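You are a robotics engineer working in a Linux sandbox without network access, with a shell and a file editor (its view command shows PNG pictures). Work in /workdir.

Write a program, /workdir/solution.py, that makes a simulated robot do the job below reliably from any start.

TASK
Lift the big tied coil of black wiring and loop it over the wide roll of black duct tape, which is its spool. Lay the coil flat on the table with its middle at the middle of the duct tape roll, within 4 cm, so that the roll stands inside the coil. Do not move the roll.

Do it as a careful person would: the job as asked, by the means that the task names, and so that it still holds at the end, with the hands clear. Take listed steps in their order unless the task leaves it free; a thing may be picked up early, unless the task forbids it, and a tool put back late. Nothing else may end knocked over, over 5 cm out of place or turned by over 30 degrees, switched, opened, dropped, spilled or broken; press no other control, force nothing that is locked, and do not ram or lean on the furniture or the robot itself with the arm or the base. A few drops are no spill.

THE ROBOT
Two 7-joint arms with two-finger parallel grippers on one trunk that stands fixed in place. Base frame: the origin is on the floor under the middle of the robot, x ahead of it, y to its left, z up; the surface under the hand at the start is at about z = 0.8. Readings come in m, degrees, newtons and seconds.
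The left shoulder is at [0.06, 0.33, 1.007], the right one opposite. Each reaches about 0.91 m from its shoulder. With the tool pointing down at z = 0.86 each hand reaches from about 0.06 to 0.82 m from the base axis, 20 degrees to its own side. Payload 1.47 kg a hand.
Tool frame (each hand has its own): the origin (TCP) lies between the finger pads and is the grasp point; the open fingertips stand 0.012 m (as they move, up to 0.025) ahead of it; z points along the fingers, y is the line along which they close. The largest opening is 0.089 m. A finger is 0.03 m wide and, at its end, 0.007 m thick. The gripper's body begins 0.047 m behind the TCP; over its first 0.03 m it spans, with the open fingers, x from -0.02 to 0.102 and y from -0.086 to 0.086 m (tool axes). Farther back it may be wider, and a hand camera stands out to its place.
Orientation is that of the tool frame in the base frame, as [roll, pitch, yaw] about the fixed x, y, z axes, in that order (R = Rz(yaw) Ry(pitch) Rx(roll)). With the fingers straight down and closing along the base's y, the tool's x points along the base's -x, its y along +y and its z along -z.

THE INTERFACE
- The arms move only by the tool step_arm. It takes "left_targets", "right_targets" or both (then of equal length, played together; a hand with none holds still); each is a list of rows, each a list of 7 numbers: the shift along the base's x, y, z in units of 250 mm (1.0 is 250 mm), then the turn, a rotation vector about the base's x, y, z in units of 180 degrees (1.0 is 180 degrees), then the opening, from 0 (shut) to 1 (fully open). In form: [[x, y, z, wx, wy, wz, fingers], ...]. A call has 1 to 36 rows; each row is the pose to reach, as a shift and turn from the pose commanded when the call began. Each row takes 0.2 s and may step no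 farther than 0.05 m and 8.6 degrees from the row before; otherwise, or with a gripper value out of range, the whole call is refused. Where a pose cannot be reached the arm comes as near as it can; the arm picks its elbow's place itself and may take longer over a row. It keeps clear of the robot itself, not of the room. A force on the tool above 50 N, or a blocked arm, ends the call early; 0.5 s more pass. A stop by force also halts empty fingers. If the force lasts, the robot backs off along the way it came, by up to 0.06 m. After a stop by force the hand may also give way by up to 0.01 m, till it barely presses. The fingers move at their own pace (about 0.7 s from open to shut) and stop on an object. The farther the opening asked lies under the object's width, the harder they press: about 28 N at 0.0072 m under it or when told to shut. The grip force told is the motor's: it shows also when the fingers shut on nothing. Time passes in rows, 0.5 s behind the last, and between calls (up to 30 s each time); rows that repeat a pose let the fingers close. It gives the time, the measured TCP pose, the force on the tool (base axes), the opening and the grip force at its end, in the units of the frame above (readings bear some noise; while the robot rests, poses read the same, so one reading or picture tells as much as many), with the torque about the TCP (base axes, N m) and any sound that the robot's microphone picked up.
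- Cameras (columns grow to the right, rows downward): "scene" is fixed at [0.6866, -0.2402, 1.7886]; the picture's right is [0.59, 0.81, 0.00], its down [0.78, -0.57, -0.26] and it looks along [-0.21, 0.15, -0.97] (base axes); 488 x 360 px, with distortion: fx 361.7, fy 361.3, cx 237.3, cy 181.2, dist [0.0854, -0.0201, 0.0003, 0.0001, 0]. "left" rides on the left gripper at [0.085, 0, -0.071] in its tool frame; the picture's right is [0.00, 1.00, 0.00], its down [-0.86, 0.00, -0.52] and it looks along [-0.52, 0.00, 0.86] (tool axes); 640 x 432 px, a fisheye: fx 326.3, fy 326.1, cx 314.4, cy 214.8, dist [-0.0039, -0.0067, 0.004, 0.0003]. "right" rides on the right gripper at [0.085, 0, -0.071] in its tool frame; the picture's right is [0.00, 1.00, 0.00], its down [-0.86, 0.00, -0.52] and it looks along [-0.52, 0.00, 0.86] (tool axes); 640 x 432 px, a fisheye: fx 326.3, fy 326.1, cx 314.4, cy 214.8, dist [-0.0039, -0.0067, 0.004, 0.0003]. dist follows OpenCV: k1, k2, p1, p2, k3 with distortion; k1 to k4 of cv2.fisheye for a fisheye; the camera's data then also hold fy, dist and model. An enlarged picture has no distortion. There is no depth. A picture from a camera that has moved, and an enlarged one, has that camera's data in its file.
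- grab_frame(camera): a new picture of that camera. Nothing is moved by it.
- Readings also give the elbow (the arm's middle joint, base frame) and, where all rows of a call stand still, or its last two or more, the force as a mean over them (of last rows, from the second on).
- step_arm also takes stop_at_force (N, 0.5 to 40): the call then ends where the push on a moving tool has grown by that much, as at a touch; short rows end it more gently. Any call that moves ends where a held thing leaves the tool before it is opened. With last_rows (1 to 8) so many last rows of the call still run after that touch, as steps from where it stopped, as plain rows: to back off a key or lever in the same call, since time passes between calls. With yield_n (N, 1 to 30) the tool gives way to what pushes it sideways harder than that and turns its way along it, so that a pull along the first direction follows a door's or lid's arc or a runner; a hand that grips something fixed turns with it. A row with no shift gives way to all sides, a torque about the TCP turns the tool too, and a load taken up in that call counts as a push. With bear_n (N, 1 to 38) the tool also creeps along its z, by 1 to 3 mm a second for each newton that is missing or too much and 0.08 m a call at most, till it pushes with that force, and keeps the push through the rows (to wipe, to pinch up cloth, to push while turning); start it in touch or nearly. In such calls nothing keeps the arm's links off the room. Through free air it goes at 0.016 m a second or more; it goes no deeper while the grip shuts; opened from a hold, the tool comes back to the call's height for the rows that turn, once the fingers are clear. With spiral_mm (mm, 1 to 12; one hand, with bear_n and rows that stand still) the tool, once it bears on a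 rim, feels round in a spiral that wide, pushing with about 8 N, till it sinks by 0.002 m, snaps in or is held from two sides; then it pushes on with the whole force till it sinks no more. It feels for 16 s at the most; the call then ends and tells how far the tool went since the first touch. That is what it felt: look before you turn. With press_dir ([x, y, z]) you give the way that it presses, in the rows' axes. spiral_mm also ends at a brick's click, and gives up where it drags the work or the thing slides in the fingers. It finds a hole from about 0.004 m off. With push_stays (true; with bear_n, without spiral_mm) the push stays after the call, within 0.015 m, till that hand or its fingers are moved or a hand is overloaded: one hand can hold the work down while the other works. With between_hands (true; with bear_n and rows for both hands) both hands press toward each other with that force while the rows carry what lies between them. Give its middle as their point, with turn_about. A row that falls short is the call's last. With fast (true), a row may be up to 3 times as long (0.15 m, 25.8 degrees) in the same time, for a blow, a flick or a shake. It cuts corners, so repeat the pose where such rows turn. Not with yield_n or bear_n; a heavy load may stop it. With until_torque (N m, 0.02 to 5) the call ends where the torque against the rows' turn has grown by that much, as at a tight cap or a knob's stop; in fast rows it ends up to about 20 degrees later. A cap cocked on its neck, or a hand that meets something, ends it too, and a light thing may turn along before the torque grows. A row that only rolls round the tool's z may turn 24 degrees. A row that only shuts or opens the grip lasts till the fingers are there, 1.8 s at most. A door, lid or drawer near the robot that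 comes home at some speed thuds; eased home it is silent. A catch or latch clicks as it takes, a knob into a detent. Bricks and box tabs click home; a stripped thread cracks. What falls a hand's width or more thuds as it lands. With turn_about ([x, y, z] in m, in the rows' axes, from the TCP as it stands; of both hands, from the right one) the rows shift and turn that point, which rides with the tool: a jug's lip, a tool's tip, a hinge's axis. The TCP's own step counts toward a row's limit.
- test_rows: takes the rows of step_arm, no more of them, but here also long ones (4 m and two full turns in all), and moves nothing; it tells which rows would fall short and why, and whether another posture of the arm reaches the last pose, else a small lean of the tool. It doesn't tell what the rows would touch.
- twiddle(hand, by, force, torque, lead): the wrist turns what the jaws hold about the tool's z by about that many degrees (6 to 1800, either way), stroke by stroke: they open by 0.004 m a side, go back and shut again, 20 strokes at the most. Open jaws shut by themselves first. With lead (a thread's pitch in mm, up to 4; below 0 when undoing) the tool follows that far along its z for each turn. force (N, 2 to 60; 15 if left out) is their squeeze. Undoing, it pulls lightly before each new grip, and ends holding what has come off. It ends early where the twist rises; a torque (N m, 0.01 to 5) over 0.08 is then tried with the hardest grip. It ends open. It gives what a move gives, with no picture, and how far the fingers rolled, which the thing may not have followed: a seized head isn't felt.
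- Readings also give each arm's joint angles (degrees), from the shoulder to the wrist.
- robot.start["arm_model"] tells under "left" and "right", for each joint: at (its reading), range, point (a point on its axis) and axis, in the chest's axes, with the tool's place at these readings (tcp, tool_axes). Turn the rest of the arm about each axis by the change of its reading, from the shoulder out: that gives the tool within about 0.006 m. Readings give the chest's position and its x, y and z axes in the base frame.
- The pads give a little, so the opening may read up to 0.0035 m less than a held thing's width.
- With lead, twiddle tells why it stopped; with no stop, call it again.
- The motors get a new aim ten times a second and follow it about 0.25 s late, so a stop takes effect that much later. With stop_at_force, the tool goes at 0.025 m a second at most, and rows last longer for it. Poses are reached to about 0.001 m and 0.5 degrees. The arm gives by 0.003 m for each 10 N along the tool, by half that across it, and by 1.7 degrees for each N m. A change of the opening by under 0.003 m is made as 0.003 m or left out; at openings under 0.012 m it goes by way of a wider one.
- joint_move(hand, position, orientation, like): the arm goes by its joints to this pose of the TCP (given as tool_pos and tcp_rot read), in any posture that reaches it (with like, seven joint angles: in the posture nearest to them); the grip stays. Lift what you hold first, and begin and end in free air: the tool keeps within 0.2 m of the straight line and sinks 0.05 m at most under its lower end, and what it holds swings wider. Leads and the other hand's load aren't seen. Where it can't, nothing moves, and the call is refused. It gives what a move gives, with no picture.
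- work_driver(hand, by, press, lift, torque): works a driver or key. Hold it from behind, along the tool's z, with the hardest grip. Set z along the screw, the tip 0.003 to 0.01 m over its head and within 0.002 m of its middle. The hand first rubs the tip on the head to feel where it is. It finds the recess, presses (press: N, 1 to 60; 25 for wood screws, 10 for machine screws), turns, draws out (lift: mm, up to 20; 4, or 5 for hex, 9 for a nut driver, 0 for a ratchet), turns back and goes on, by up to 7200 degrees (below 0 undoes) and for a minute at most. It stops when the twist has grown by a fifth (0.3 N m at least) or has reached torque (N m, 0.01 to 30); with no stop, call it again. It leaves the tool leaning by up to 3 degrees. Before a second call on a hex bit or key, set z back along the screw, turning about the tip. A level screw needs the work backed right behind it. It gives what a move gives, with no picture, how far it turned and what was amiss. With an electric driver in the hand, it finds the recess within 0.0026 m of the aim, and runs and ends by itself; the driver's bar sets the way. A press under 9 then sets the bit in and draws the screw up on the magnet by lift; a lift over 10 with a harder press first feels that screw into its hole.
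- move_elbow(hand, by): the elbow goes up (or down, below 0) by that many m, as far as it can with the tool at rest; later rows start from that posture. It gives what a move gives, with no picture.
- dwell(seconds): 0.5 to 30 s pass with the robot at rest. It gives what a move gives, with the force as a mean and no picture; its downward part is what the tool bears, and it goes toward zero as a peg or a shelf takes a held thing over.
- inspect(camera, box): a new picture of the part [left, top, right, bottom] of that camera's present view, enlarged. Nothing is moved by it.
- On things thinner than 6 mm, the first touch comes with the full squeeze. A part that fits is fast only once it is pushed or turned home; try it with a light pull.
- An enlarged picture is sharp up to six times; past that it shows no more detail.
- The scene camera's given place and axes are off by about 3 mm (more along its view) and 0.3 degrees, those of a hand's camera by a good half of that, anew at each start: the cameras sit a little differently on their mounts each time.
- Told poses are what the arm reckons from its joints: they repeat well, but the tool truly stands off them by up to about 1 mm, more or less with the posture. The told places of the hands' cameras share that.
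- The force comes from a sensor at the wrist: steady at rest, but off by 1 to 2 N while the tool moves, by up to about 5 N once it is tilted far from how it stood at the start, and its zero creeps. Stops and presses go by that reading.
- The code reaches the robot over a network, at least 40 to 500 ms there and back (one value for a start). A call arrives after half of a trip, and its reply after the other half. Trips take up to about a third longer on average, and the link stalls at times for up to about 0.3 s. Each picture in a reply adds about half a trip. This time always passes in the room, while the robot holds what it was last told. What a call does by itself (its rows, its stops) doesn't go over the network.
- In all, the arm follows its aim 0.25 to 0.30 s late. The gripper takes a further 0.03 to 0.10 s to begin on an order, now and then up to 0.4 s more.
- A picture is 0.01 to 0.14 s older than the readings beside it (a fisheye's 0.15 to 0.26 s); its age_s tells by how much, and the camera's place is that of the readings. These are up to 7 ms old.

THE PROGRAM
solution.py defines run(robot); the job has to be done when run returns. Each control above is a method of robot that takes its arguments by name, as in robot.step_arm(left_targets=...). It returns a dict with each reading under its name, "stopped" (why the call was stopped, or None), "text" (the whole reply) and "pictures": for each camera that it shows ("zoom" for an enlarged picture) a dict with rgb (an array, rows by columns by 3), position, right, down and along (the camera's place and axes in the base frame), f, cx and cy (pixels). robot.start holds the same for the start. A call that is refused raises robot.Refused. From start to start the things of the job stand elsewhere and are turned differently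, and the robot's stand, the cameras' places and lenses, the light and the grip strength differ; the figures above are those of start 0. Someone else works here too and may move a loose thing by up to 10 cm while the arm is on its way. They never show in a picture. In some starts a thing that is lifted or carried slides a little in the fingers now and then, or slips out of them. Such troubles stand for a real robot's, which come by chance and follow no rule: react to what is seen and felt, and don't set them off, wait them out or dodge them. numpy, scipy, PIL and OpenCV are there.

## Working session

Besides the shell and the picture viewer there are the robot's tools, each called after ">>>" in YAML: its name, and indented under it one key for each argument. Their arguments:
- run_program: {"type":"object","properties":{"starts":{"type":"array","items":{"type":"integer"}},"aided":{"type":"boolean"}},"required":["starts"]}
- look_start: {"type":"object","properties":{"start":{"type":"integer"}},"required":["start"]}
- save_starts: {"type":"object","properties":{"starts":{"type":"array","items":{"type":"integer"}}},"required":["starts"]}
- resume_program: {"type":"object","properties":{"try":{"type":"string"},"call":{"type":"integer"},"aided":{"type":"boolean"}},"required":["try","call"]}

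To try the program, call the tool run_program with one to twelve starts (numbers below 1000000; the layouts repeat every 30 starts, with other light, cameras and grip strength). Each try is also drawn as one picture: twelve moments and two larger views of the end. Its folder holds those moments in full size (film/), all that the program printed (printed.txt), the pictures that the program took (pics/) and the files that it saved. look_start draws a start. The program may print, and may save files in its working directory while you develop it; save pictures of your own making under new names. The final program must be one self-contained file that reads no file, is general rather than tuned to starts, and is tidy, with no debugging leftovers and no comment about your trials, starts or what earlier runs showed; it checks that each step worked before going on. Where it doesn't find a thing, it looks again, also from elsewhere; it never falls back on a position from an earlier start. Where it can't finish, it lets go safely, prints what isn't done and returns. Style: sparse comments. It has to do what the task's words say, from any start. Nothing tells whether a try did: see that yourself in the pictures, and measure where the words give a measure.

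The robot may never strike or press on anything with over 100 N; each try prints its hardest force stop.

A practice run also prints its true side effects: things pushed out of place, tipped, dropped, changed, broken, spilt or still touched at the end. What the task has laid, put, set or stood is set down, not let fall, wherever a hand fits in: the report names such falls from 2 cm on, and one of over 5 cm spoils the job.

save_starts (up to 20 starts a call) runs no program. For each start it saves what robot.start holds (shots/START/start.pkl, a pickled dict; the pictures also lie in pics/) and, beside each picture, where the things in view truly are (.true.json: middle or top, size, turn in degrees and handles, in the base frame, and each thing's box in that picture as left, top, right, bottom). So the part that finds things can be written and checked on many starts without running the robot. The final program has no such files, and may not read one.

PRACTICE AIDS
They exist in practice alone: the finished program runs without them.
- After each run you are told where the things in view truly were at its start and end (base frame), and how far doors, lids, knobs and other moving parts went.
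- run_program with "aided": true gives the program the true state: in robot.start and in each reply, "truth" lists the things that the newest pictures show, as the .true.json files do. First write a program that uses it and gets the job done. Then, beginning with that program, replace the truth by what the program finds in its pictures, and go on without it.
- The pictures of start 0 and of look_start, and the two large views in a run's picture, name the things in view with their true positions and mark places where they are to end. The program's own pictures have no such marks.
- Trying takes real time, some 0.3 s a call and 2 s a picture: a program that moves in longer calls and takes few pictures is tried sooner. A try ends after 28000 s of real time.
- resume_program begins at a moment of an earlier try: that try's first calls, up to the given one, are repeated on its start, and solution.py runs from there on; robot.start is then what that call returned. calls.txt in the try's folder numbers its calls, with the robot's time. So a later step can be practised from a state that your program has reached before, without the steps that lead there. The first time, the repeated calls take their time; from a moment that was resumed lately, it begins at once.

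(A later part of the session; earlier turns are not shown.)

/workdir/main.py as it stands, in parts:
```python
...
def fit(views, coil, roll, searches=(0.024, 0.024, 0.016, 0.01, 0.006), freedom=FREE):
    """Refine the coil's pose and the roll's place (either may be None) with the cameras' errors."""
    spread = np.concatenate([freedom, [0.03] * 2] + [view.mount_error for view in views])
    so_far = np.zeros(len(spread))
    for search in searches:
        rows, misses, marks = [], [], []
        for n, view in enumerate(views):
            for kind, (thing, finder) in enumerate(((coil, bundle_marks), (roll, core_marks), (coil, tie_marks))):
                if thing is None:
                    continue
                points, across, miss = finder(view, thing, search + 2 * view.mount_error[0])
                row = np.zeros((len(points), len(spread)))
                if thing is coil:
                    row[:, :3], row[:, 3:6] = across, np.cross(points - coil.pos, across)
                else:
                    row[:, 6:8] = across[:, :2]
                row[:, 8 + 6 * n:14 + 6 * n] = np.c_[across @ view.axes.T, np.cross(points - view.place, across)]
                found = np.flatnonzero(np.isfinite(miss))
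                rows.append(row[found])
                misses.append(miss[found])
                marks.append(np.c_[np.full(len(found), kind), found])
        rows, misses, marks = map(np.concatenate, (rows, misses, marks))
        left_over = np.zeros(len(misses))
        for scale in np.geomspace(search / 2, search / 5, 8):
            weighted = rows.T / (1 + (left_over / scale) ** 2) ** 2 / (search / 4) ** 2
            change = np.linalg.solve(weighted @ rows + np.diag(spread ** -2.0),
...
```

```bash
cd /workdir && cat -n solution.py | sed -n 360,700p
```

```text
   360	def hand_rotation(heading, lean):
   361	    """Fingers down, the camera's side toward heading, the wrist leaning away from that side."""
   362	    return about("z", heading) * about("x", 180) * about("y", lean)
   363	
   364	
   365	def part_way(start, shift, turn, tip, share):
   366	    return Pose(start.pos + share * shift,
   367	                about("z", share * turn) * Rotation.from_rotvec(share * tip) * start.rot)
   368	
   369	
   370	def overhead(hand, x, y, inward):
   371	    """A pose high over the table on the hand's own side, the camera's side turned inward."""
   372	    return Pose(np.array([x, SIDE[hand] * y, TABLE + 0.26]), hand_rotation(-SIDE[hand] * inward, 40))
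   373	
   374	
   375	class Arms:
   376	    def __init__(self, robot):
   377	        self.robot = robot
   378	        self.now = robot.start
   379	        self.aim = {hand: self.measured(hand) for hand in HANDS}
   380	        self.opening = dict.fromkeys(HANDS, FULL_OPENING)
   381	        self.shoulder = {hand: np.add(self.now["chest position"], self.now["arm_model"][hand]["point"][0])
   382	                         for hand in HANDS}
   383	
   384	    def measured(self, hand):
   385	        return Pose(np.array(self.now[hand + "_tool_pos"]), about("xyz", self.now[hand + "_tcp_rot"]))
   386	
   387	    def load(self):
   388	        return -sum(self.now[hand + "_wrist_force"][2] for hand in HANDS)
   389	
   390	    def width(self, hand):
   391	        return self.now[hand + "_gripper_width"]
   392	
   393	    def holds(self, hand):
   394	        return self.opening[hand] == 0 and self.width(hand) > 0.005
   395	
   396	    def tip_height(self, hand):
   397	        return self.aim[hand].at([[x * FINGER_HALF_WIDTH, 0, FINGERTIP] for x in (-1, 1)])[:, 2].min()
   398	
   399	    def reaches(self, hand, pose):
   400	        x, y, z = pose.rot.inv().apply(self.shoulder[hand] - pose.pos)
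   401	        return np.hypot(z + WRIST_BEHIND, np.hypot(x, y) - WRIST_ASIDE) < ARM_LENGTH
   402	
   403	    def play(self, paths, **options):
   404	        """Take the hands along equally long lists of poses; gives why they stopped, or None."""
   405	        targets = {}
   406	        for hand, path in paths.items():
   407	            start = self.aim[hand]
   408	            targets[hand + "_targets"] = [
   409	                np.r_[(pose.pos - start.pos) / 0.25, (pose.rot * start.rot.inv()).as_rotvec() / np.pi,
   410	                      self.opening[hand] / FULL_OPENING].tolist() for pose in path]
   411	        self.now = self.robot.step_arm(**targets, **options)
   412	        for hand, path in paths.items():
   413	            fell_short = self.now["stopped"] or hand + " hand out of reach" in self.now["text"]
   414	            self.aim[hand] = self.measured(hand) if fell_short else path[-1]
   415	        return self.now["stopped"]
   416	
   417	    def wrist_turn(self, hand, goal):
   418	        """The turn about the vertical to goal, the way round that the last joint's range allows."""
   419	        start, shoulder = self.aim[hand], self.shoulder[hand]
   420	        joint = SIDE[hand] * self.now[hand + "_joint angles"][6]
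   421	        arm_now, arm_then = bearing(start.pos - shoulder), bearing(goal.pos - shoulder)
   422	        rough = arm_then + wrap(goal.heading - arm_then) - arm_now - joint
   423	        return rough + wrap(goal.heading - start.heading - rough)
   424	
   425	    def go(self, goals, step=0.04, **options):
   426	        """Take the hands straight to their goals, in step; gives why they stopped, or None."""
   427	        for _ in range(4):
   428	            legs, count = {}, 1
   429	            for hand, goal in goals.items():
   430	                start, turn = self.aim[hand], self.wrist_turn(hand, goal)
   431	                shift = goal.pos - start.pos
   432	                tip = (about("z", -turn) * goal.rot * start.rot.inv()).as_rotvec()
   433	                legs[hand] = start, shift, turn, tip
   434	                count = max(count, norm(shift) / step, np.hypot(turn, np.degrees(norm(tip))) / 7.5)
   435	            shares = np.linspace(0, 1, int(np.ceil(count)) + 1)[1:]
   436	            # A call's rows must stay within half a turn of where it begins.
   437	            most_rows = 22 if any(abs(turn) > 150 for _, _, turn, _ in legs.values()) else 36
   438	            stopped = self.play({hand: [part_way(*leg, share) for share in shares[:most_rows]]
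   439	                                 for hand, leg in legs.items()}, **options)
   440	            if stopped or len(shares) <= most_rows:
   441	                break
   442	        return stopped
   443	
   444	    def shift(self, hands, by, **options):
   445	        return self.go({hand: self.aim[hand].shifted(by) for hand in hands}, **options)
   446	
   447	    def rise(self):
   448	        for _ in range(3):
   449	            goals = {hand: aim.shifted((CLEAR - aim.pos[2]) * UP)
   450	                     for hand, aim in self.aim.items() if aim.pos[2] < CLEAR - 0.02}
   451	            if not goals or not self.go(goals, step=0.02):
   452	                return
   453	
   454	    def set_fingers(self, openings):
   455	        if openings:
   456	            self.opening.update(openings)
   457	            self.play({hand: [self.aim[hand]] for hand in openings})
   458	
   459	
   460	# ---------------------------------------------------------------- the job
   461	
   462	class Job:
   463	    def __init__(self, robot):
   464	        self.robot = robot
   465	        self.arms = Arms(robot)
   466	        self.coil = self.roll = None
   467	        self.roll_in_sight = False
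   468	        self.tare = 0.0
   469	
   470	    def pictures(self):
   471	        return [View(self.robot.grab_frame(camera=camera)["pictures"][camera])
   472	                for camera in ("scene", *HANDS)]
   473	
   474	    def locate(self, views, held=False):
   475	        """Update the coil, and the roll if it shows; tells whether the coil was found."""
   476	        coil = self.coil if held else find_coil(views, self.coil)
   477	        if coil is None:
   478	            return False
   479	        freedom = HELD if held else FLAT if lies_flat(coil) else FREE
   480	        seen = fit(views, coil, find_roll(views, self.roll), (0.01, 0.007, 0.005), freedom)
   481	        self.coil, self.roll_in_sight = seen.coil, seen.roll is not None
   482	        if self.roll_in_sight:
   483	            self.roll = seen.roll
   484	        return True
   485	
   486	    def roll_is_known(self):
   487	        """It is in sight, or the coil lies propped up over the place where it was last seen."""
   488	        return self.roll_in_sight or (self.roll is not None and not lies_flat(self.coil)
   489	                                      and self.off_roll(self.coil.at(outline())) < ROLL_RADIUS)
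   490	
   491	    def search(self, roll_too=True):
   492	        """Look from here, then from other places, until the things are found."""
   493	        for lookout in (None, *LOOKOUTS):
   494	            if lookout:
   495	                self.arms.rise()
   496	                self.arms.go({hand: overhead(hand, *lookout) for hand in HANDS})
   497	            self.robot.dwell(seconds=0.5)
   498	            if self.locate(self.pictures()) and (self.roll_is_known() or not roll_too):
   499	                return
   500	        raise GiveUp("the coil and the roll were not both found")
   501	
   502	    def off_roll(self, points):
   503	        """How near these points come to the roll's axis."""
   504	        return np.min(norm((points - self.roll) * LEVEL))
   505	
   506	    def grip_pose(self, hand, coil, where):
   507	        """Fingertips astride the bundle at its underside, leaning no more than the reach needs.
   508	
   509	        None where the place is out of reach or the roll leaves no room for a finger.
   510	        """
   511	        point = coil.at(ring_point(where) - 0.0015 * outward(where))
   512	        point[2] = max(point[2], TABLE)
   513	        along = coil.rot.apply(ring_tangent(where))
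   514	        if along @ ((point - self.arms.shoulder[hand]) * LEVEL) < 0:
   515	            along = -along
   516	        slope = np.degrees(np.arcsin(along[2]))
   517	        for lean in np.arange(max(slope, -5), MOST_LEAN, 2.0):
   518	            rot = hand_rotation(bearing(along), lean)
   519	            low_corner = [-FINGER_HALF_WIDTH * min(1, (lean - slope) / 25), 0, FINGERTIP]
   520	            pose = Pose(point - rot.apply(low_corner), rot)
   521	            if self.arms.reaches(hand, pose) and self.arms.reaches(hand, pose.shifted(HOVER * UP)):
   522	                room = self.off_roll(pose.at([[0, -KNUCKLE, 0], [0, KNUCKLE, 0]])) - ROLL_RADIUS
   523	                return pose if room > 0.012 or not lies_flat(coil) else None
   524	        return None
   525	
   526	    def plan_grips(self, coil, places):
   527	        grips = {hand: self.grip_pose(hand, coil, where) for hand, where in places.items()}
   528	        return grips if all(grips.values()) else None
   529	
   530	    def approach(self, places):
   531	        """Bring the open hands over these places, following the coil if it is moved meanwhile."""
   532	        arms = self.arms
   533	        for looks in range(6):
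   534	            grips = self.plan_grips(self.coil, places)
   535	            if not grips:
   536	                break
   537	            hovers = {hand: grip.shifted(HOVER * UP) for hand, grip in grips.items()}
   538	            if looks and all(norm(hovers[hand].pos - arms.aim[hand].pos) < 0.015 for hand in grips):
   539	                return grips
   540	            if any(abs(arms.wrist_turn(hand, grip)) > 45 for hand, grip in grips.items()):
   541	                arms.go({hand: Pose(np.array([0.52, self.coil.pos[1] + SIDE[hand] * 0.27, TABLE + 0.22]),
   542	                                    grip.rot) for hand, grip in grips.items()})
   543	            arms.opening.update(dict.fromkeys(grips, OPENING))
   544	            arms.go(hovers)
   545	            self.search(roll_too=False)
   546	        raise Setback("the hands did not get over the coil")
   547	
   548	    def grasp(self, places):
   549	        arms = self.arms
   550	        grips = self.approach(places)
   551	        arms.go({hand: grip.shifted(0.055 * UP) for hand, grip in grips.items()})
   552	        self.tare = arms.load()
   553	        if arms.go({hand: grip.shifted(0.005 * UP) for hand, grip in grips.items()}, stop_at_force=5):
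   554	            raise Setback("a finger came down on something")
   555	        # The bundle is widest at its foot, so the fingertips go right down to the table.
   556	        for hand in grips:
   557	            if arms.shift([hand], -0.012 * UP, step=0.002, stop_at_force=3):
   558	                arms.shift([hand], 0.0015 * UP)
   559	        arms.set_fingers(dict.fromkeys(grips, 0))
   560	        self.check_hold(grips)
   561	
   562	    def check_hold(self, hands):
   563	        for hand in hands:
   564	            if not 0.018 < self.arms.width(hand) < 0.04:
   565	                raise Setback(f"the {hand} hand has no hold on the coil")
   566	
   567	    def move_coil(self, goal, **options):
   568	        arms, before = self.arms, self.arms.aim["left"]
   569	        stopped = arms.go({hand: arms.aim[hand].carried(self.coil, goal) for hand in HANDS}, **options)
   570	        self.coil = self.coil.carried(before, arms.aim["left"])
   571	        self.check_hold(HANDS)
   572	        if stopped:
   573	            raise Setback("the coil met something on its way")
   574	
   575	    def over_roll(self, point):
   576	        """The coil's pose with this point of it over the roll's middle."""
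   577	        return self.coil.shifted((self.roll - self.coil.at(point)) * LEVEL)
   578	
   579	    def lift(self, height):
   580	        self.move_coil(laid_flat(self.coil).shifted(height * UP), step=0.012)
   581	        self.locate(self.pictures(), held=True)
   582	
   583	    def line_up(self):
   584	        """Carry the coil's opening over the roll, peering round if the roll doesn't show there."""
   585	        peeks = list(0.07 * outward(np.array([330.0, 90.0, 210.0])))
   586	        point = ENTRY
   587	        for _ in range(7):
   588	            self.move_coil(self.over_roll(point), step=0.008)
   589	            self.locate(self.pictures(), held=True)
   590	            if self.roll_in_sight and self.off_roll(self.coil.at(ENTRY)) < 0.008:
   591	                return
   592	            point = ENTRY if self.roll_in_sight or not peeks else ENTRY + peeks.pop()
   593	        raise Setback("the coil could not be lined up with the roll")
   594	
   595	    def loop_over(self):
   596	        self.grasp(lifting_places(self.coil))
   597	        self.lift(ROLL_HEIGHT + 0.02)
   598	        if self.arms.load() - self.tare < 4 or lowest_point(self.coil) < TABLE + ROLL_HEIGHT + 0.003:
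   599	            raise Setback("the coil does not hang clear of the roll")
   600	        self.line_up()
   601	        gap = min(lowest_point(self.coil), *map(self.arms.tip_height, HANDS)) - TABLE
   602	        self.move_coil(self.over_roll(SEAT).shifted((0.006 - gap) * UP), stop_at_force=5)
   603	
   604	    def centre(self):
   605	        self.grasp(lifting_places(self.coil))
   606	        self.lift(0.01)
   607	        self.move_coil(self.over_roll(SEAT), stop_at_force=5)
   608	
   609	    def plan_slide(self):
   610	        """A short one-handed pull or push, about through the coil's middle, that lets both hands at it."""
   611	        points = self.coil.at(outline())
   612	        least_gap = min(self.off_roll(points), ROLL_RADIUS + 0.025)
   613	        holds = [(hand, where) for hand in HANDS for where in SLIDE_BEARINGS
   614	                 if self.grip_pose(hand, self.coil, where)]
   615	        holds.sort(key=lambda hold: -SIDE[hold[0]] * self.coil.at(ring_point(hold[1]))[1])
   616	        for angles in ((0, 180), (25, -25, 155, -155)):
   617	            ways = [(hand, where, self.coil.rot.apply(outward(where + angle)) * LEVEL)
   618	                    for hand, where in holds for angle in angles]
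   619	            for length in np.arange(0.025, 0.2, 0.01):
   620	                ways = [way for way in ways if self.off_roll(points + length * way[2]) > least_gap]
   621	                for hand, where, direction in ways:
   622	                    nearly = self.coil.shifted((length - 0.015) * direction)
   623	                    if self.plan_grips(nearly, lifting_places(nearly)):
   624	                        return hand, where, length * direction
   625	        raise GiveUp("the hands cannot get at the coil")
   626	
   627	    def slide(self):
   628	        hand, where, by = self.plan_slide()
   629	        self.arms.go({other: overhead(other, *ASIDE) for other in HANDS if other != hand})
   630	        self.grasp({hand: where})
   631	        self.arms.shift([hand], 0.004 * UP)
   632	        if self.arms.shift([hand], by, stop_at_force=12):
   633	            raise Setback("the coil did not slide freely")
   634	
   635	    def let_go(self):
   636	        """Lower what is held until it is borne from below, then open and lift the hands clear."""
   637	        arms = self.arms
   638	        for _ in range(4):
   639	            holding = [hand for hand in HANDS if arms.holds(hand)]
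   640	            if not holding:
   641	                break
   642	            gap = min(map(arms.tip_height, holding)) - TABLE
   643	            stopped = arms.shift(holding, (0.0005 - gap) * UP, step=0.004, stop_at_force=8)
   644	            if "left the tool" not in (stopped or ""):
   645	                break
   646	        arms.set_fingers({hand: min(arms.width(hand) + 0.012, FULL_OPENING)
   647	                          for hand in HANDS if arms.opening[hand] == 0})
   648	        arms.rise()
   649	
   650	    def is_looped(self):
   651	        return lies_flat(self.coil) and self.off_roll(self.coil.pos) < 0.1
   652	
   653	    def is_seated(self):
   654	        return self.is_looped() and self.off_roll(self.coil.at(MIDDLE)) < 0.035
   655	
   656	    def do(self):
   657	        views = [View(picture) for picture in self.robot.start["pictures"].values()]
   658	        if not (self.locate(views) and self.roll_in_sight):
   659	            self.search()
   660	        roll_at_first = self.roll
   661	        for _ in range(ATTEMPTS):
   662	            try:
   663	                if not self.plan_grips(self.coil, lifting_places(self.coil)):
   664	                    self.slide()
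   665	                elif self.is_looped():
   666	                    self.centre()
   667	                else:
   668	                    self.loop_over()
   669	            except Setback as why:
   670	                print(f"Setting the coil down: {why}.")
   671	            self.let_go()
   672	            self.coil = laid_flat(self.coil)
   673	            self.search()
   674	            if self.is_seated():
   675	                print("Done: the coil lies flat around the roll, their middles "
   676	                      f"{100 * self.off_roll(self.coil.at(MIDDLE)):.1f} cm apart.")
   677	                if self.off_roll(roll_at_first) > 0.01:
   678	                    print(f"The roll stands {100 * self.off_roll(roll_at_first):.1f} cm from where it was.")
   679	                return
   680	        raise GiveUp("it did not get there in several attempts")
   681	
   682	
   683	def run(robot):
   684	    job = Job(robot)
   685	    try:
   686	        job.do()
   687	    except (GiveUp, robot.Refused) as why:
   688	        print(f"Not done: the coil is not laid around the roll, as {why}.")
   689	        job.let_go()
```

```bash
cd /workdir && python3 - <<'EOF'
s=open('main.py').read()
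a='''    so_far = np.zeros(len(spread))
    for search in searches:
        rows, misses, marks = [], [], []
        for n, view in enumerate(views):
            for kind, (thing, finder) in enumerate(((coil, bundle_marks), (roll, core_marks), (coil, tie_marks))):
'''
b='''    so_far = np.zeros(len(spread))
    for search in searches:
        finders = (coil, bundle_marks), (roll, core_marks), (coil, tie_marks)
        rows, misses, marks = [], [], []
        for n, view in enumerate(views):
            for kind, (thing, finder) in enumerate(finders):
'''
assert a in s
s=s.replace(a,b)
a='''                row[:, 8 + 6 * n:14 + 6 * n] = np.c_[across @ view.axes.T, np.cross(points - view.place, across)]
'''
b='''                row[:, 8 + 6 * n:11 + 6 * n] = across @ view.axes.T
                row[:, 11 + 6 * n:14 + 6 * n] = np.cross(points - view.place, across)
'''
assert a in s
s=s.replace(a,b)
open('main.py','w').write(s)
EOF
cp main.py solution.py && python3 -c "import ast;ast.parse(open('solution.py').read())" && awk 'length>110{print FILENAME": "FNR": "length}' solution.py; python3 -m pyflakes solution.py 2>&1 | head; grep -n "truth\|open(" solution.py; md5sum solution.py
```

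```text
python3.13: No module named pyflakes
5dbb05ed79f625ee40d2936ea528f34a  solution.py
```

>>> run_program:
  starts: [137,142,145,146,147,148,149,127,140,143,134,144]
  aided: false

```text
start 137: the program ran to its end; ended at 43 s after 30 calls; force stops 0; side effects: none; picture: runs/015_start137/film.png
truly, at the start (base frame, m): wiring loom middle [0.75, 0.005, 0.818], turned -90.0 degrees; table edge strip top [0.42, -0.35, 0.8], turned -90.0 degrees; duct tape middle [0.512, 0.087, 0.824], turned -90.0 degrees; clip jaw lever middle [0.685, -0.21, 0.804], turned to -0.0 degrees (shut 0.0, open 26.0); crocodile clip middle [0.685, -0.223, 0.804], turned -90.0 degrees
truly, at the end (base frame, m): wiring loom middle [0.541, 0.091, 0.818], turned -90.0 degrees; table edge strip top [0.42, -0.35, 0.8], turned -90.0 degrees; duct tape middle [0.512, 0.087, 0.824], turned -90.0 degrees; clip jaw lever middle [0.685, -0.21, 0.804], turned to -0.0 degrees (shut 0.0, open 26.0); clip jaw lever middle [0.72, -0.204, 0.804], turned to -0.0 degrees (shut 0.0, open 26.0); crocodile clip middle [0.685, -0.223, 0.804], turned -90.0 degrees; crocodile clip middle [0.726, -0.213, 0.804], turned -90.0 degrees; A15 big round plug middle [0.744, -0.236, 0.809], turned 5.0 degrees; A14 big round plug middle [0.77, -0.239, 0.809], turned -1.0 degrees; sensor lead housing middle [0.793, -0.254, 0.807], turned -4.0 degrees; A12 grey plug middle [0.818, -0.243, 0.807], turned 20.0 degrees; A11 pale grey plug middle [0.847, -0.229, 0.807], turned 29.0 degrees; two-clip lead middle [0.704, -0.323, 0.802]; two-clip lead middle [0.711, -0.325, 0.803]; A10 orange-sealed plug middle [0.87, -0.235, 0.806], turned 21.0 degrees; A15 unit injector lead middle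 [0.745, -0.329, 0.804]
truly, parts that move: clip jaw lever turns from 0 (shut) to 26 (open) degrees: -0 at the start, -0 to -0 on the way, -0 at the end; clip jaw lever turns from 0 (shut) to 26 (open) degrees: -0 at the start, -0 to -0 on the way, -0 at the end; clip jaw lever turns from 0 (shut) to 26 (open) degrees: -0 at the start, -0 to -0 on the way, -0 at the end
Done: the coil lies flat around the roll, their middles 2.9 cm apart.

start 142: the program ran to its end; ended at 44 s after 30 calls; force stops 0; side effects: none; picture: runs/015_start142/film.png
truly, at the start (base frame, m): wiring loom middle [0.75, 0.005, 0.818], turned -90.0 degrees; table edge strip top [0.42, -0.35, 0.8], turned -90.0 degrees; duct tape middle [0.479, -0.012, 0.824], turned -90.0 degrees; clip jaw lever middle [0.685, -0.21, 0.804], turned to -0.0 degrees (shut 0.0, open 26.0); crocodile clip middle [0.685, -0.223, 0.804], turned -90.0 degrees; clip jaw lever middle [0.72, -0.204, 0.804], turned to -0.0 degrees (shut 0.0, open 26.0); crocodile clip middle [0.726, -0.213, 0.804], turned -90.0 degrees; A15 big round plug middle [0.744, -0.236, 0.809], turned 5.0 degrees; two-clip lead middle [0.704, -0.323, 0.802]; two-clip lead middle [0.711, -0.325, 0.803]; A14 big round plug middle [0.77, -0.239, 0.809], turned -1.0 degrees; A15 unit injector lead middle [0.745, -0.329, 0.804]; sensor lead housing middle [0.793, -0.254, 0.807], turned -4.0 degrees; kit tray middle [0.74, 0.42, 0.817], turned -90.0 degrees; two-clip lead housing middle [0.701, -0.434, 0.808], turned -179.0 degrees; A14 unit pump lead middle [0.777, -0.328, 0.804]
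truly, at the end (base frame, m): wiring loom middle [0.507, -0.008, 0.818], turned -90.0 degrees; table edge strip top [0.42, -0.35, 0.8], turned -90.0 degrees; duct tape middle [0.479, -0.012, 0.824], turned -90.0 degrees; clip jaw lever middle [0.685, -0.21, 0.804], turned to -0.0 degrees (shut 0.0, open 26.0); crocodile clip middle [0.685, -0.223, 0.804], turned -90.0 degrees; clip jaw lever middle [0.72, -0.204, 0.804], turned to -0.0 degrees (shut 0.0, open 26.0); crocodile clip middle [0.726, -0.213, 0.804], turned -90.0 degrees; A15 big round plug middle [0.744, -0.236, 0.809], turned 5.0 degrees; A14 big round plug middle [0.77, -0.239, 0.809], turned -1.0 degrees; two-clip lead middle [0.704, -0.323, 0.802]; two-clip lead middle [0.711, -0.325, 0.803]; sensor lead housing middle [0.793, -0.254, 0.807], turned -4.0 degrees; A12 grey plug middle [0.818, -0.243, 0.807], turned 20.0 degrees; A15 unit injector lead middle [0.745, -0.329, 0.804]; A11 pale grey plug middle [0.847, -0.229, 0.807], turned 29.0 degrees; A14 unit pump lead middle [0.777, -0.328, 0.804]
truly, parts that move: clip jaw lever turns from 0 (shut) to 26 (open) degrees: -0 at the start, -0 to -0 on the way, -0 at the end; clip jaw lever turns from 0 (shut) to 26 (open) degrees: -0 at the start, -0 to -0 on the way, -0 at the end
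Done: the coil lies flat around the roll, their middles 2.8 cm apart.

start 145: the program ran to its end; ended at 57 s after 30 calls; force stops 0; side effects: none; picture: runs/015_start145/film.png
truly, at the start (base frame, m): wiring loom middle [0.7, 0.005, 0.818], turned -90.0 degrees; table edge strip top [0.37, -0.35, 0.8], turned -90.0 degrees; duct tape middle [0.411, -0.121, 0.824], turned -90.0 degrees; crocodile clip middle [0.635, -0.223, 0.804], turned -90.0 degrees; clip jaw lever middle [0.635, -0.21, 0.804], turned to -0.0 degrees (shut 0.0, open 26.0); clip jaw lever middle [0.67, -0.204, 0.804], turned to -0.0 degrees (shut 0.0, open 26.0); two-clip lead middle [0.654, -0.323, 0.802]; crocodile clip middle [0.676, -0.213, 0.804], turned -90.0 degrees; two-clip lead middle [0.661, -0.325, 0.803]; A15 big round plug middle [0.694, -0.236, 0.809], turned 5.0 degrees; A15 unit injector lead middle [0.695, -0.329, 0.804]; A14 big round plug middle [0.72, -0.239, 0.809], turned -1.0 degrees; two-clip lead housing middle [0.651, -0.434, 0.808], turned -179.0 degrees; sensor lead housing middle [0.743, -0.254, 0.807], turned -4.0 degrees; A14 unit pump lead middle [0.727, -0.328, 0.804]; A15 lead housing middle [0.687, -0.428, 0.808], turned -180.0 degrees
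truly, at the end (base frame, m): wiring loom middle [0.441, -0.116, 0.818], turned -90.0 degrees; table edge strip top [0.37, -0.35, 0.8], turned -90.0 degrees; duct tape middle [0.411, -0.121, 0.824], turned -90.0 degrees; crocodile clip middle [0.635, -0.223, 0.804], turned -90.0 degrees; clip jaw lever middle [0.635, -0.21, 0.804], turned to -0.0 degrees (shut 0.0, open 26.0); clip jaw lever middle [0.67, -0.204, 0.804], turned to -0.0 degrees (shut 0.0, open 26.0); crocodile clip middle [0.676, -0.213, 0.804], turned -90.0 degrees; two-clip lead middle [0.654, -0.323, 0.802]; A15 big round plug middle [0.694, -0.236, 0.809], turned 5.0 degrees; two-clip lead middle [0.661, -0.325, 0.803]; A14 big round plug middle [0.72, -0.239, 0.809], turned -1.0 degrees; A15 unit injector lead middle [0.695, -0.329, 0.804]; sensor lead housing middle [0.743, -0.254, 0.807], turned -4.0 degrees; A14 unit pump lead middle [0.727, -0.328, 0.804]; A12 grey plug middle [0.768, -0.243, 0.807], turned 20.0 degrees; two-clip lead housing middle [0.651, -0.434, 0.808], turned -179.0 degrees
truly, parts that move: clip jaw lever turns from 0 (shut) to 26 (open) degrees: -0 at the start, -0 to -0 on the way, -0 at the end; clip jaw lever turns from 0 (shut) to 26 (open) degrees: -0 at the start, -0 to -0 on the way, -0 at the end
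Done: the coil lies flat around the roll, their middles 2.9 cm apart.

start 146: the program ran to its end; ended at 52 s after 30 calls; force stops 0; side effects: none; picture: runs/015_start146/film.png
truly, at the start (base frame, m): wiring loom middle [0.75, 0.005, 0.818], turned -90.0 degrees; table edge strip top [0.42, -0.35, 0.8], turned -90.0 degrees; duct tape middle [0.474, -0.12, 0.824], turned -90.0 degrees; crocodile clip middle [0.685, -0.223, 0.804], turned -90.0 degrees; clip jaw lever middle [0.685, -0.21, 0.804], turned to -0.0 degrees (shut 0.0, open 26.0); two-clip lead middle [0.704, -0.323, 0.802]; two-clip lead middle [0.711, -0.325, 0.803]; clip jaw lever middle [0.72, -0.204, 0.804], turned to -0.0 degrees (shut 0.0, open 26.0); crocodile clip middle [0.726, -0.213, 0.804], turned -90.0 degrees; A15 big round plug middle [0.744, -0.236, 0.809], turned 5.0 degrees
truly, at the end (base frame, m): wiring loom middle [0.504, -0.115, 0.818], turned -90.0 degrees; table edge strip top [0.42, -0.35, 0.8], turned -90.0 degrees; crocodile clip middle [0.685, -0.223, 0.804], turned -90.0 degrees; clip jaw lever middle [0.685, -0.21, 0.804], turned to -0.0 degrees (shut 0.0, open 26.0); duct tape middle [0.474, -0.12, 0.824], turned -90.0 degrees; clip jaw lever middle [0.72, -0.204, 0.804], turned to -0.0 degrees (shut 0.0, open 26.0); crocodile clip middle [0.726, -0.213, 0.804], turned -90.0 degrees; A15 big round plug middle [0.744, -0.236, 0.809], turned 5.0 degrees; two-clip lead middle [0.704, -0.323, 0.802]; two-clip lead middle [0.711, -0.325, 0.803]; A14 big round plug middle [0.77, -0.239, 0.809], turned -1.0 degrees; A15 unit injector lead middle [0.745, -0.329, 0.804]; sensor lead housing middle [0.793, -0.254, 0.807], turned -4.0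 degrees; A14 unit pump lead middle [0.777, -0.328, 0.804]; A12 grey plug middle [0.818, -0.243, 0.807], turned 20.0 degrees; two-clip lead housing middle [0.701, -0.434, 0.808], turned -179.0 degrees
truly, parts that move: clip jaw lever turns from 0 (shut) to 26 (open) degrees: -0 at the start, -0 to -0 on the way, -0 at the end; clip jaw lever turns from 0 (shut) to 26 (open) degrees: -0 at the start, -0 to -0 on the way, -0 at the end
Done: the coil lies flat around the roll, their middles 2.9 cm apart.

start 147: the program ran to its end; ended at 50 s after 30 calls; force stops 0; side effects: none; picture: runs/015_start147/film.png
truly, at the start (base frame, m): wiring loom middle [0.65, 0.055, 0.818], turned -90.0 degrees; table edge strip top [0.32, -0.3, 0.8], turned -90.0 degrees; duct tape middle [0.367, -0.066, 0.824], turned -90.0 degrees; crocodile clip middle [0.585, -0.173, 0.804], turned -90.0 degrees; clip jaw lever middle [0.585, -0.16, 0.804], turned to -0.0 degrees (shut 0.0, open 26.0); two-clip lead middle [0.604, -0.273, 0.802]; two-clip lead middle [0.611, -0.275, 0.803]; clip jaw lever middle [0.62, -0.154, 0.804], turned to -0.0 degrees (shut 0.0, open 26.0); crocodile clip middle [0.626, -0.163, 0.804], turned -90.0 degrees; A15 big round plug middle [0.644, -0.186, 0.809], turned 5.0 degrees; A15 unit injector lead middle [0.645, -0.279, 0.804]; two-clip lead housing middle [0.601, -0.384, 0.808], turned -179.0 degrees; A14 big round plug middle [0.67, -0.189, 0.809], turned -1.0 degrees; A14 unit pump lead middle [0.677, -0.278, 0.804]; A15 lead housing middle [0.638, -0.378, 0.808], turned -180.0 degrees; sensor lead housing middle [0.693, -0.204, 0.807], turned -4.0 degrees
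truly, at the end (base frame, m): wiring loom middle [0.397, -0.062, 0.818], turned -90.0 degrees; table edge strip top [0.32, -0.3, 0.8], turned -90.0 degrees; crocodile clip middle [0.585, -0.173, 0.804], turned -90.0 degrees; clip jaw lever middle [0.585, -0.16, 0.804], turned to -0.0 degrees (shut 0.0, open 26.0); duct tape middle [0.367, -0.066, 0.824], turned -90.0 degrees; clip jaw lever middle [0.62, -0.154, 0.804], turned to -0.0 degrees (shut 0.0, open 26.0); crocodile clip middle [0.626, -0.163, 0.804], turned -90.0 degrees; A15 big round plug middle [0.644, -0.186, 0.809], turned 5.0 degrees; two-clip lead middle [0.604, -0.273, 0.802]; two-clip lead middle [0.611, -0.275, 0.803]; A14 big round plug middle [0.67, -0.189, 0.809], turned -1.0 degrees; A15 unit injector lead middle [0.645, -0.279, 0.804]; sensor lead housing middle [0.693, -0.204, 0.807], turned -4.0 degrees; A14 unit pump lead middle [0.677, -0.278, 0.804]; A12 grey plug middle [0.718, -0.193, 0.807], turned 20.0 degrees; two-clip lead housing middle [0.601, -0.384, 0.808], turned -179.0 degrees
truly, parts that move: clip jaw lever turns from 0 (shut) to 26 (open) degrees: -0 at the start, -0 to -0 on the way, -0 at the end; clip jaw lever turns from 0 (shut) to 26 (open) degrees: -0 at the start, -0 to -0 on the way, -0 at the end
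Done: the coil lies flat around the roll, their middles 2.9 cm apart.

start 148: the program ran to its end; ended at 46 s after 30 calls; force stops 0; side effects: none; picture: runs/015_start148/film.png
truly, at the start (base frame, m): wiring loom middle [0.7, 0.005, 0.818], turned -90.0 degrees; table edge strip top [0.37, -0.35, 0.8], turned -90.0 degrees; duct tape middle [0.41, 0.102, 0.824], turned -90.0 degrees; clip jaw lever middle [0.635, -0.21, 0.804], turned to -0.0 degrees (shut 0.0, open 26.0); crocodile clip middle [0.635, -0.223, 0.804], turned -90.0 degrees; clip jaw lever middle [0.67, -0.204, 0.804], turned to -0.0 degrees (shut 0.0, open 26.0)
truly, at the end (base frame, m): wiring loom middle [0.44, 0.109, 0.818], turned -90.0 degrees; table edge strip top [0.37, -0.35, 0.8], turned -90.0 degrees; duct tape middle [0.41, 0.102, 0.824], turned -90.0 degrees; clip jaw lever middle [0.635, -0.21, 0.804], turned to -0.0 degrees (shut 0.0, open 26.0); crocodile clip middle [0.635, -0.223, 0.804], turned -90.0 degrees; clip jaw lever middle [0.67, -0.204, 0.804], turned to -0.0 degrees (shut 0.0, open 26.0); crocodile clip middle [0.676, -0.213, 0.804], turned -90.0 degrees; A15 big round plug middle [0.694, -0.236, 0.809], turned 5.0 degrees; A14 big round plug middle [0.72, -0.239, 0.809], turned -1.0 degrees; sensor lead housing middle [0.743, -0.254, 0.807], turned -4.0 degrees; A12 grey plug middle [0.768, -0.243, 0.807], turned 20.0 degrees; A11 pale grey plug middle [0.797, -0.229, 0.807], turned 29.0 degrees; two-clip lead middle [0.654, -0.323, 0.802]; two-clip lead middle [0.661, -0.325, 0.803]; A15 unit injector lead middle [0.695, -0.329, 0.804]; A10 orange-sealed plug middle [0.82, -0.235, 0.806], turned 21.0 degrees
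truly, parts that move: clip jaw lever turns from 0 (shut) to 26 (open) degrees: -0 at the start, -0 to -0 on the way, -0 at the end; clip jaw lever turns from 0 (shut) to 26 (open) degrees: -0 at the start, -0 to -0 on the way, -0 at the end
Done: the coil lies flat around the roll, their middles 3.0 cm apart.

start 149: the program ran to its end; ended at 43 s after 30 calls; force stops 0; side effects: none; picture: runs/015_start149/film.png
truly, at the start (base frame, m): wiring loom middle [0.65, -0.045, 0.818], turned -90.0 degrees; table edge strip top [0.32, -0.4, 0.8], turned -90.0 degrees; duct tape middle [0.374, -0.148, 0.824], turned -90.0 degrees; crocodile clip middle [0.585, -0.273, 0.804], turned -90.0 degrees; clip jaw lever middle [0.585, -0.26, 0.804], turned to -0.0 degrees (shut 0.0, open 26.0); two-clip lead middle [0.604, -0.373, 0.802]; two-clip lead middle [0.611, -0.375, 0.803]; clip jaw lever middle [0.619, -0.254, 0.804], turned to -0.0 degrees (shut 0.0, open 26.0); crocodile clip middle [0.626, -0.263, 0.804], turned -90.0 degrees; A15 big round plug middle [0.644, -0.286, 0.809], turned 5.0 degrees; A15 unit injector lead middle [0.645, -0.379, 0.804]; two-clip lead housing middle [0.601, -0.484, 0.808], turned -179.0 degrees; A14 big round plug middle [0.67, -0.289, 0.809], turned -1.0 degrees; A14 unit pump lead middle [0.677, -0.378, 0.804]; sensor lead housing middle [0.693, -0.304, 0.807], turned -4.0 degrees; A15 lead housing middle [0.637, -0.478, 0.808], turned -180.0 degrees
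truly, at the end (base frame, m): wiring loom middle [0.403, -0.144, 0.818], turned -90.0 degrees; table edge strip top [0.32, -0.4, 0.8], turned -90.0 degrees; clip jaw lever middle [0.585, -0.26, 0.804], turned to -0.0 degrees (shut 0.0, open 26.0); crocodile clip middle [0.585, -0.273, 0.804], turned -90.0 degrees; duct tape middle [0.374, -0.148, 0.824], turned -90.0 degrees; clip jaw lever middle [0.619, -0.254, 0.804], turned to -0.0 degrees (shut 0.0, open 26.0); crocodile clip middle [0.626, -0.263, 0.804], turned -90.0 degrees; A15 big round plug middle [0.644, -0.286, 0.809], turned 5.0 degrees; two-clip lead middle [0.604, -0.373, 0.802]; two-clip lead middle [0.611, -0.375, 0.803]; A14 big round plug middle [0.67, -0.289, 0.809], turned -1.0 degrees; A15 unit injector lead middle [0.645, -0.379, 0.804]; sensor lead housing middle [0.693, -0.304, 0.807], turned -4.0 degrees; A14 unit pump lead middle [0.677, -0.378, 0.804]; A12 grey plug middle [0.718, -0.293, 0.807], turned 20.0 degrees; sensor lead middle [0.688, -0.399, 0.804]
truly, parts that move: clip jaw lever turns from 0 (shut) to 26 (open) degrees: -0 at the start, -0 to -0 on the way, -0 at the end; clip jaw lever turns from 0 (shut) to 26 (open) degrees: -0 at the start, -0 to -0 on the way, -0 at the end
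Done: the coil lies flat around the roll, their middles 2.9 cm apart.

start 127: the program ran to its end; ended at 149 s after 90 calls; force stops 0; side effects: none; picture: runs/015_start127/film.png
truly, at the start (base frame, m): wiring loom middle [0.716, -0.043, 0.818], turned -1.0 degrees; table edge strip top [0.42, -0.4, 0.8], turned -90.0 degrees; duct tape middle [0.465, -0.003, 0.824], turned -90.0 degrees
truly, at the end (base frame, m): wiring loom middle [0.46, 0.026, 0.818], turned 2.0 degrees; table edge strip top [0.42, -0.4, 0.8], turned -90.0 degrees; duct tape middle [0.465, -0.003, 0.824], turned -90.0 degrees; kit tray middle [0.74, 0.37, 0.817], turned -90.0 degrees; clip jaw lever middle [0.685, -0.26, 0.804], turned to -0.0 degrees (shut 0.0, open 26.0); clip jaw lever middle [0.719, -0.254, 0.804], turned to -0.0 degrees (shut 0.0, open 26.0); crocodile clip middle [0.685, -0.273, 0.804], turned -90.0 degrees; crocodile clip middle [0.726, -0.263, 0.804], turned -90.0 degrees
truly, parts that move: clip jaw lever turns from 0 (shut) to 26 (open) degrees: -0 at the start, -0 to -0 on the way, -0 at the end; clip jaw lever turns from 0 (shut) to 26 (open) degrees: -0 at the start, -0 to -0 on the way, -0 at the end
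Setting the coil down: the left hand has no hold on the coil.
Setting the coil down: the right hand has no hold on the coil.
Setting the coil down: the left hand has no hold on the coil.
Done: the coil lies flat around the roll, their middles 3.0 cm apart.

start 140: the program ran to its end; ended at 49 s after 31 calls; force stops 0; side effects: none; picture: runs/015_start140/film.png
truly, at the start (base frame, m): wiring loom middle [0.693, -0.01, 0.818], turned 89.0 degrees; table edge strip top [0.37, -0.4, 0.8], turned -90.0 degrees; duct tape middle [0.448, -0.005, 0.824], turned -90.0 degrees; clip jaw lever middle [0.635, -0.26, 0.804], turned to -0.0 degrees (shut 0.0, open 26.0); crocodile clip middle [0.635, -0.273, 0.804], turned -90.0 degrees; clip jaw lever middle [0.669, -0.254, 0.804], turned to -0.0 degrees (shut 0.0, open 26.0); crocodile clip middle [0.676, -0.263, 0.804], turned -90.0 degrees; A15 big round plug middle [0.694, -0.286, 0.809], turned 5.0 degrees; two-clip lead middle [0.654, -0.373, 0.802]; two-clip lead middle [0.661, -0.375, 0.803]; A14 big round plug middle [0.72, -0.289, 0.809], turned -1.0 degrees; A15 unit injector lead middle [0.695, -0.379, 0.804]; sensor lead housing middle [0.743, -0.304, 0.807], turned -4.0 degrees; A12 grey plug middle [0.768, -0.293, 0.807], turned 20.0 degrees; A14 unit pump lead middle [0.727, -0.378, 0.804]; two-clip lead housing middle [0.651, -0.484, 0.808], turned -179.0 degrees
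truly, at the end (base frame, m): wiring loom middle [0.42, -0.009, 0.818], turned 88.0 degrees; table edge strip top [0.37, -0.4, 0.8], turned -90.0 degrees; duct tape middle [0.448, -0.005, 0.824], turned -90.0 degrees; clip jaw lever middle [0.635, -0.26, 0.804], turned to -0.0 degrees (shut 0.0, open 26.0); crocodile clip middle [0.635, -0.273, 0.804], turned -90.0 degrees; clip jaw lever middle [0.669, -0.254, 0.804], turned to -0.0 degrees (shut 0.0, open 26.0); crocodile clip middle [0.676, -0.263, 0.804], turned -90.0 degrees; A15 big round plug middle [0.694, -0.286, 0.809], turned 5.0 degrees; A14 big round plug middle [0.72, -0.289, 0.809], turned -1.0 degrees; sensor lead housing middle [0.743, -0.304, 0.807], turned -4.0 degrees; two-clip lead middle [0.654, -0.373, 0.802]; A12 grey plug middle [0.768, -0.293, 0.807], turned 20.0 degrees; two-clip lead middle [0.661, -0.375, 0.803]; A11 pale grey plug middle [0.797, -0.279, 0.807], turned 29.0 degrees; A15 unit injector lead middle [0.695, -0.379, 0.804]; A14 unit pump lead middle [0.727, -0.378, 0.804]
truly, parts that move: clip jaw lever turns from 0 (shut) to 26 (open) degrees: -0 at the start, -0 to -0 on the way, -0 at the end; clip jaw lever turns from 0 (shut) to 26 (open) degrees: -0 at the start, -0 to -0 on the way, -0 at the end; clip jaw lever turns from 0 (shut) to 26 (open) degrees: -0 at the start, -0 to -0 on the way, -0 at the end
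Done: the coil lies flat around the roll, their middles 2.9 cm apart.

start 143: the program ran to its end; ended at 49 s after 36 calls; force stops 0; side effects: none; picture: runs/015_start143/film.png
truly, at the start (base frame, m): wiring loom middle [0.675, 0.009, 0.818], turned 90.0 degrees; table edge strip top [0.37, -0.35, 0.8], turned -90.0 degrees; duct tape middle [0.436, 0.068, 0.824], turned -90.0 degrees; kit tray middle [0.69, 0.42, 0.817], turned -90.0 degrees; clip jaw lever middle [0.635, -0.21, 0.804], turned to -0.0 degrees (shut 0.0, open 26.0); crocodile clip middle [0.635, -0.223, 0.804], turned -90.0 degrees; clip jaw lever middle [0.67, -0.204, 0.804], turned to -0.0 degrees (shut 0.0, open 26.0)
truly, at the end (base frame, m): wiring loom middle [0.407, 0.065, 0.818], turned 87.0 degrees; table edge strip top [0.37, -0.35, 0.8], turned -90.0 degrees; duct tape middle [0.436, 0.068, 0.824], turned -90.0 degrees; clip jaw lever middle [0.635, -0.21, 0.804], turned to -0.0 degrees (shut 0.0, open 26.0); crocodile clip middle [0.635, -0.223, 0.804], turned -90.0 degrees; clip jaw lever middle [0.67, -0.204, 0.804], turned to -0.0 degrees (shut 0.0, open 26.0); crocodile clip middle [0.676, -0.213, 0.804], turned -90.0 degrees; A15 big round plug middle [0.694, -0.236, 0.809], turned 5.0 degrees; A14 big round plug middle [0.72, -0.239, 0.809], turned -1.0 degrees; sensor lead housing middle [0.743, -0.254, 0.807], turned -4.0 degrees; two-clip lead middle [0.654, -0.323, 0.802]; A12 grey plug middle [0.768, -0.243, 0.807], turned 20.0 degrees; two-clip lead middle [0.661, -0.325, 0.803]; A11 pale grey plug middle [0.797, -0.229, 0.807], turned 29.0 degrees; A15 unit injector lead middle [0.695, -0.329, 0.804]; A14 unit pump lead middle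 [0.727, -0.328, 0.804]
truly, parts that move: clip jaw lever turns from 0 (shut) to 26 (open) degrees: -0 at the start, -0 to -0 on the way, -0 at the end; clip jaw lever turns from 0 (shut) to 26 (open) degrees: -0 at the start, -0 to -0 on the way, -0 at the end; clip jaw lever turns from 0 (shut) to 26 (open) degrees: -0 at the start, -0 to -0 on the way, -0 at the end
Done: the coil lies flat around the roll, their middles 2.9 cm apart.

start 134: the program ran to its end; ended at 48 s after 30 calls; force stops 0; side effects: none; picture: runs/015_start134/film.png
truly, at the start (base frame, m): wiring loom middle [0.75, 0.005, 0.818], turned -90.0 degrees; table edge strip top [0.42, -0.35, 0.8], turned -90.0 degrees; duct tape middle [0.461, -0.081, 0.824], turned -90.0 degrees; crocodile clip middle [0.685, -0.223, 0.804], turned -90.0 degrees; clip jaw lever middle [0.685, -0.21, 0.804], turned to -0.0 degrees (shut 0.0, open 26.0); two-clip lead middle [0.704, -0.323, 0.802]; clip jaw lever middle [0.72, -0.204, 0.804], turned to -0.0 degrees (shut 0.0, open 26.0); two-clip lead middle [0.711, -0.325, 0.803]; crocodile clip middle [0.726, -0.213, 0.804], turned -90.0 degrees
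truly, at the end (base frame, m): wiring loom middle [0.491, -0.076, 0.818], turned -90.0 degrees; table edge strip top [0.42, -0.35, 0.8], turned -90.0 degrees; duct tape middle [0.461, -0.081, 0.824], turned -90.0 degrees; clip jaw lever middle [0.685, -0.21, 0.804], turned to -0.0 degrees (shut 0.0, open 26.0); crocodile clip middle [0.685, -0.223, 0.804], turned -90.0 degrees; clip jaw lever middle [0.72, -0.204, 0.804], turned to -0.0 degrees (shut 0.0, open 26.0); crocodile clip middle [0.726, -0.213, 0.804], turned -90.0 degrees; A15 big round plug middle [0.744, -0.236, 0.809], turned 5.0 degrees; two-clip lead middle [0.704, -0.323, 0.802]; two-clip lead middle [0.711, -0.325, 0.803]; A14 big round plug middle [0.77, -0.239, 0.809], turned -1.0 degrees; A15 unit injector lead middle [0.745, -0.329, 0.804]; sensor lead housing middle [0.793, -0.254, 0.807], turned -4.0 degrees; A12 grey plug middle [0.818, -0.243, 0.807], turned 20.0 degrees; A14 unit pump lead middle [0.777, -0.328, 0.804]; sensor lead middle [0.788, -0.349, 0.804]
truly, parts that move: clip jaw lever turns from 0 (shut) to 26 (open) degrees: -0 at the start, -0 to -0 on the way, -0 at the end; clip jaw lever turns from 0 (shut) to 26 (open) degrees: -0 at the start, -0 to -0 on the way, -0 at the end
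Done: the coil lies flat around the roll, their middles 2.9 cm apart.

start 144: the program ran to its end; ended at 182 s after 119 calls; force stops 0; side effects: none; picture: runs/015_start144/film.png
truly, at the start (base frame, m): wiring loom middle [0.7, 0.005, 0.818], turned -90.0 degrees; table edge strip top [0.37, -0.35, 0.8], turned -90.0 degrees; duct tape middle [0.424, -0.182, 0.824], turned -90.0 degrees; crocodile clip middle [0.635, -0.223, 0.804], turned -90.0 degrees; clip jaw lever middle [0.635, -0.21, 0.804], turned to -0.0 degrees (shut 0.0, open 26.0); clip jaw lever middle [0.67, -0.204, 0.804], turned to -0.0 degrees (shut 0.0, open 26.0); two-clip lead middle [0.654, -0.323, 0.802]; crocodile clip middle [0.676, -0.213, 0.804], turned -90.0 degrees; two-clip lead middle [0.661, -0.325, 0.803]; A15 big round plug middle [0.694, -0.236, 0.809], turned 5.0 degrees; kit tray middle [0.69, 0.42, 0.817], turned -90.0 degrees; A15 unit injector lead middle [0.695, -0.329, 0.804]; A14 big round plug middle [0.72, -0.239, 0.809], turned -1.0 degrees; two-clip lead housing middle [0.651, -0.434, 0.808], turned -179.0 degrees; sensor lead housing middle [0.743, -0.254, 0.807], turned -4.0 degrees; A14 unit pump lead middle [0.727, -0.328, 0.804]
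truly, at the end (base frame, m): wiring loom middle [0.454, -0.176, 0.818], turned -88.0 degrees; table edge strip top [0.37, -0.35, 0.8], turned -90.0 degrees; duct tape middle [0.424, -0.182, 0.824], turned -90.0 degrees; crocodile clip middle [0.635, -0.223, 0.804], turned -90.0 degrees; clip jaw lever middle [0.635, -0.21, 0.804], turned to -0.0 degrees (shut 0.0, open 26.0); two-clip lead middle [0.654, -0.323, 0.802]; two-clip lead middle [0.661, -0.325, 0.803]; clip jaw lever middle [0.67, -0.204, 0.804], turned to -0.0 degrees (shut 0.0, open 26.0); crocodile clip middle [0.676, -0.213, 0.804], turned -90.0 degrees; A15 big round plug middle [0.694, -0.236, 0.809], turned 5.0 degrees; A15 unit injector lead middle [0.695, -0.329, 0.804]; two-clip lead housing middle [0.651, -0.434, 0.808], turned -179.0 degrees; A14 big round plug middle [0.72, -0.239, 0.809], turned -1.0 degrees; A14 unit pump lead middle [0.727, -0.328, 0.804]; sensor lead housing middle [0.743, -0.254, 0.807], turned -4.0 degrees; A15 lead housing middle [0.687, -0.428, 0.808], turned -180.0 degrees
truly, parts that move: clip jaw lever turns from 0 (shut) to 26 (open) degrees: -0 at the start, -0 to -0 on the way, -0 at the end; clip jaw lever turns from 0 (shut) to 26 (open) degrees: -0 at the start, -0 to -0 on the way, -0 at the end; clip jaw lever turns from 0 (shut) to 26 (open) degrees: -0 at the start, -0 to -0 on the way, -0 at the end
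Setting the coil down: the right hand has no hold on the coil.
Setting the coil down: a finger came down on something.
Setting the coil down: the right hand has no hold on the coil.
Setting the coil down: a finger came down on something.
Setting the coil down: the coil met something on its way.
Done: the coil lies flat around the roll, their middles 3.0 cm apart.
```

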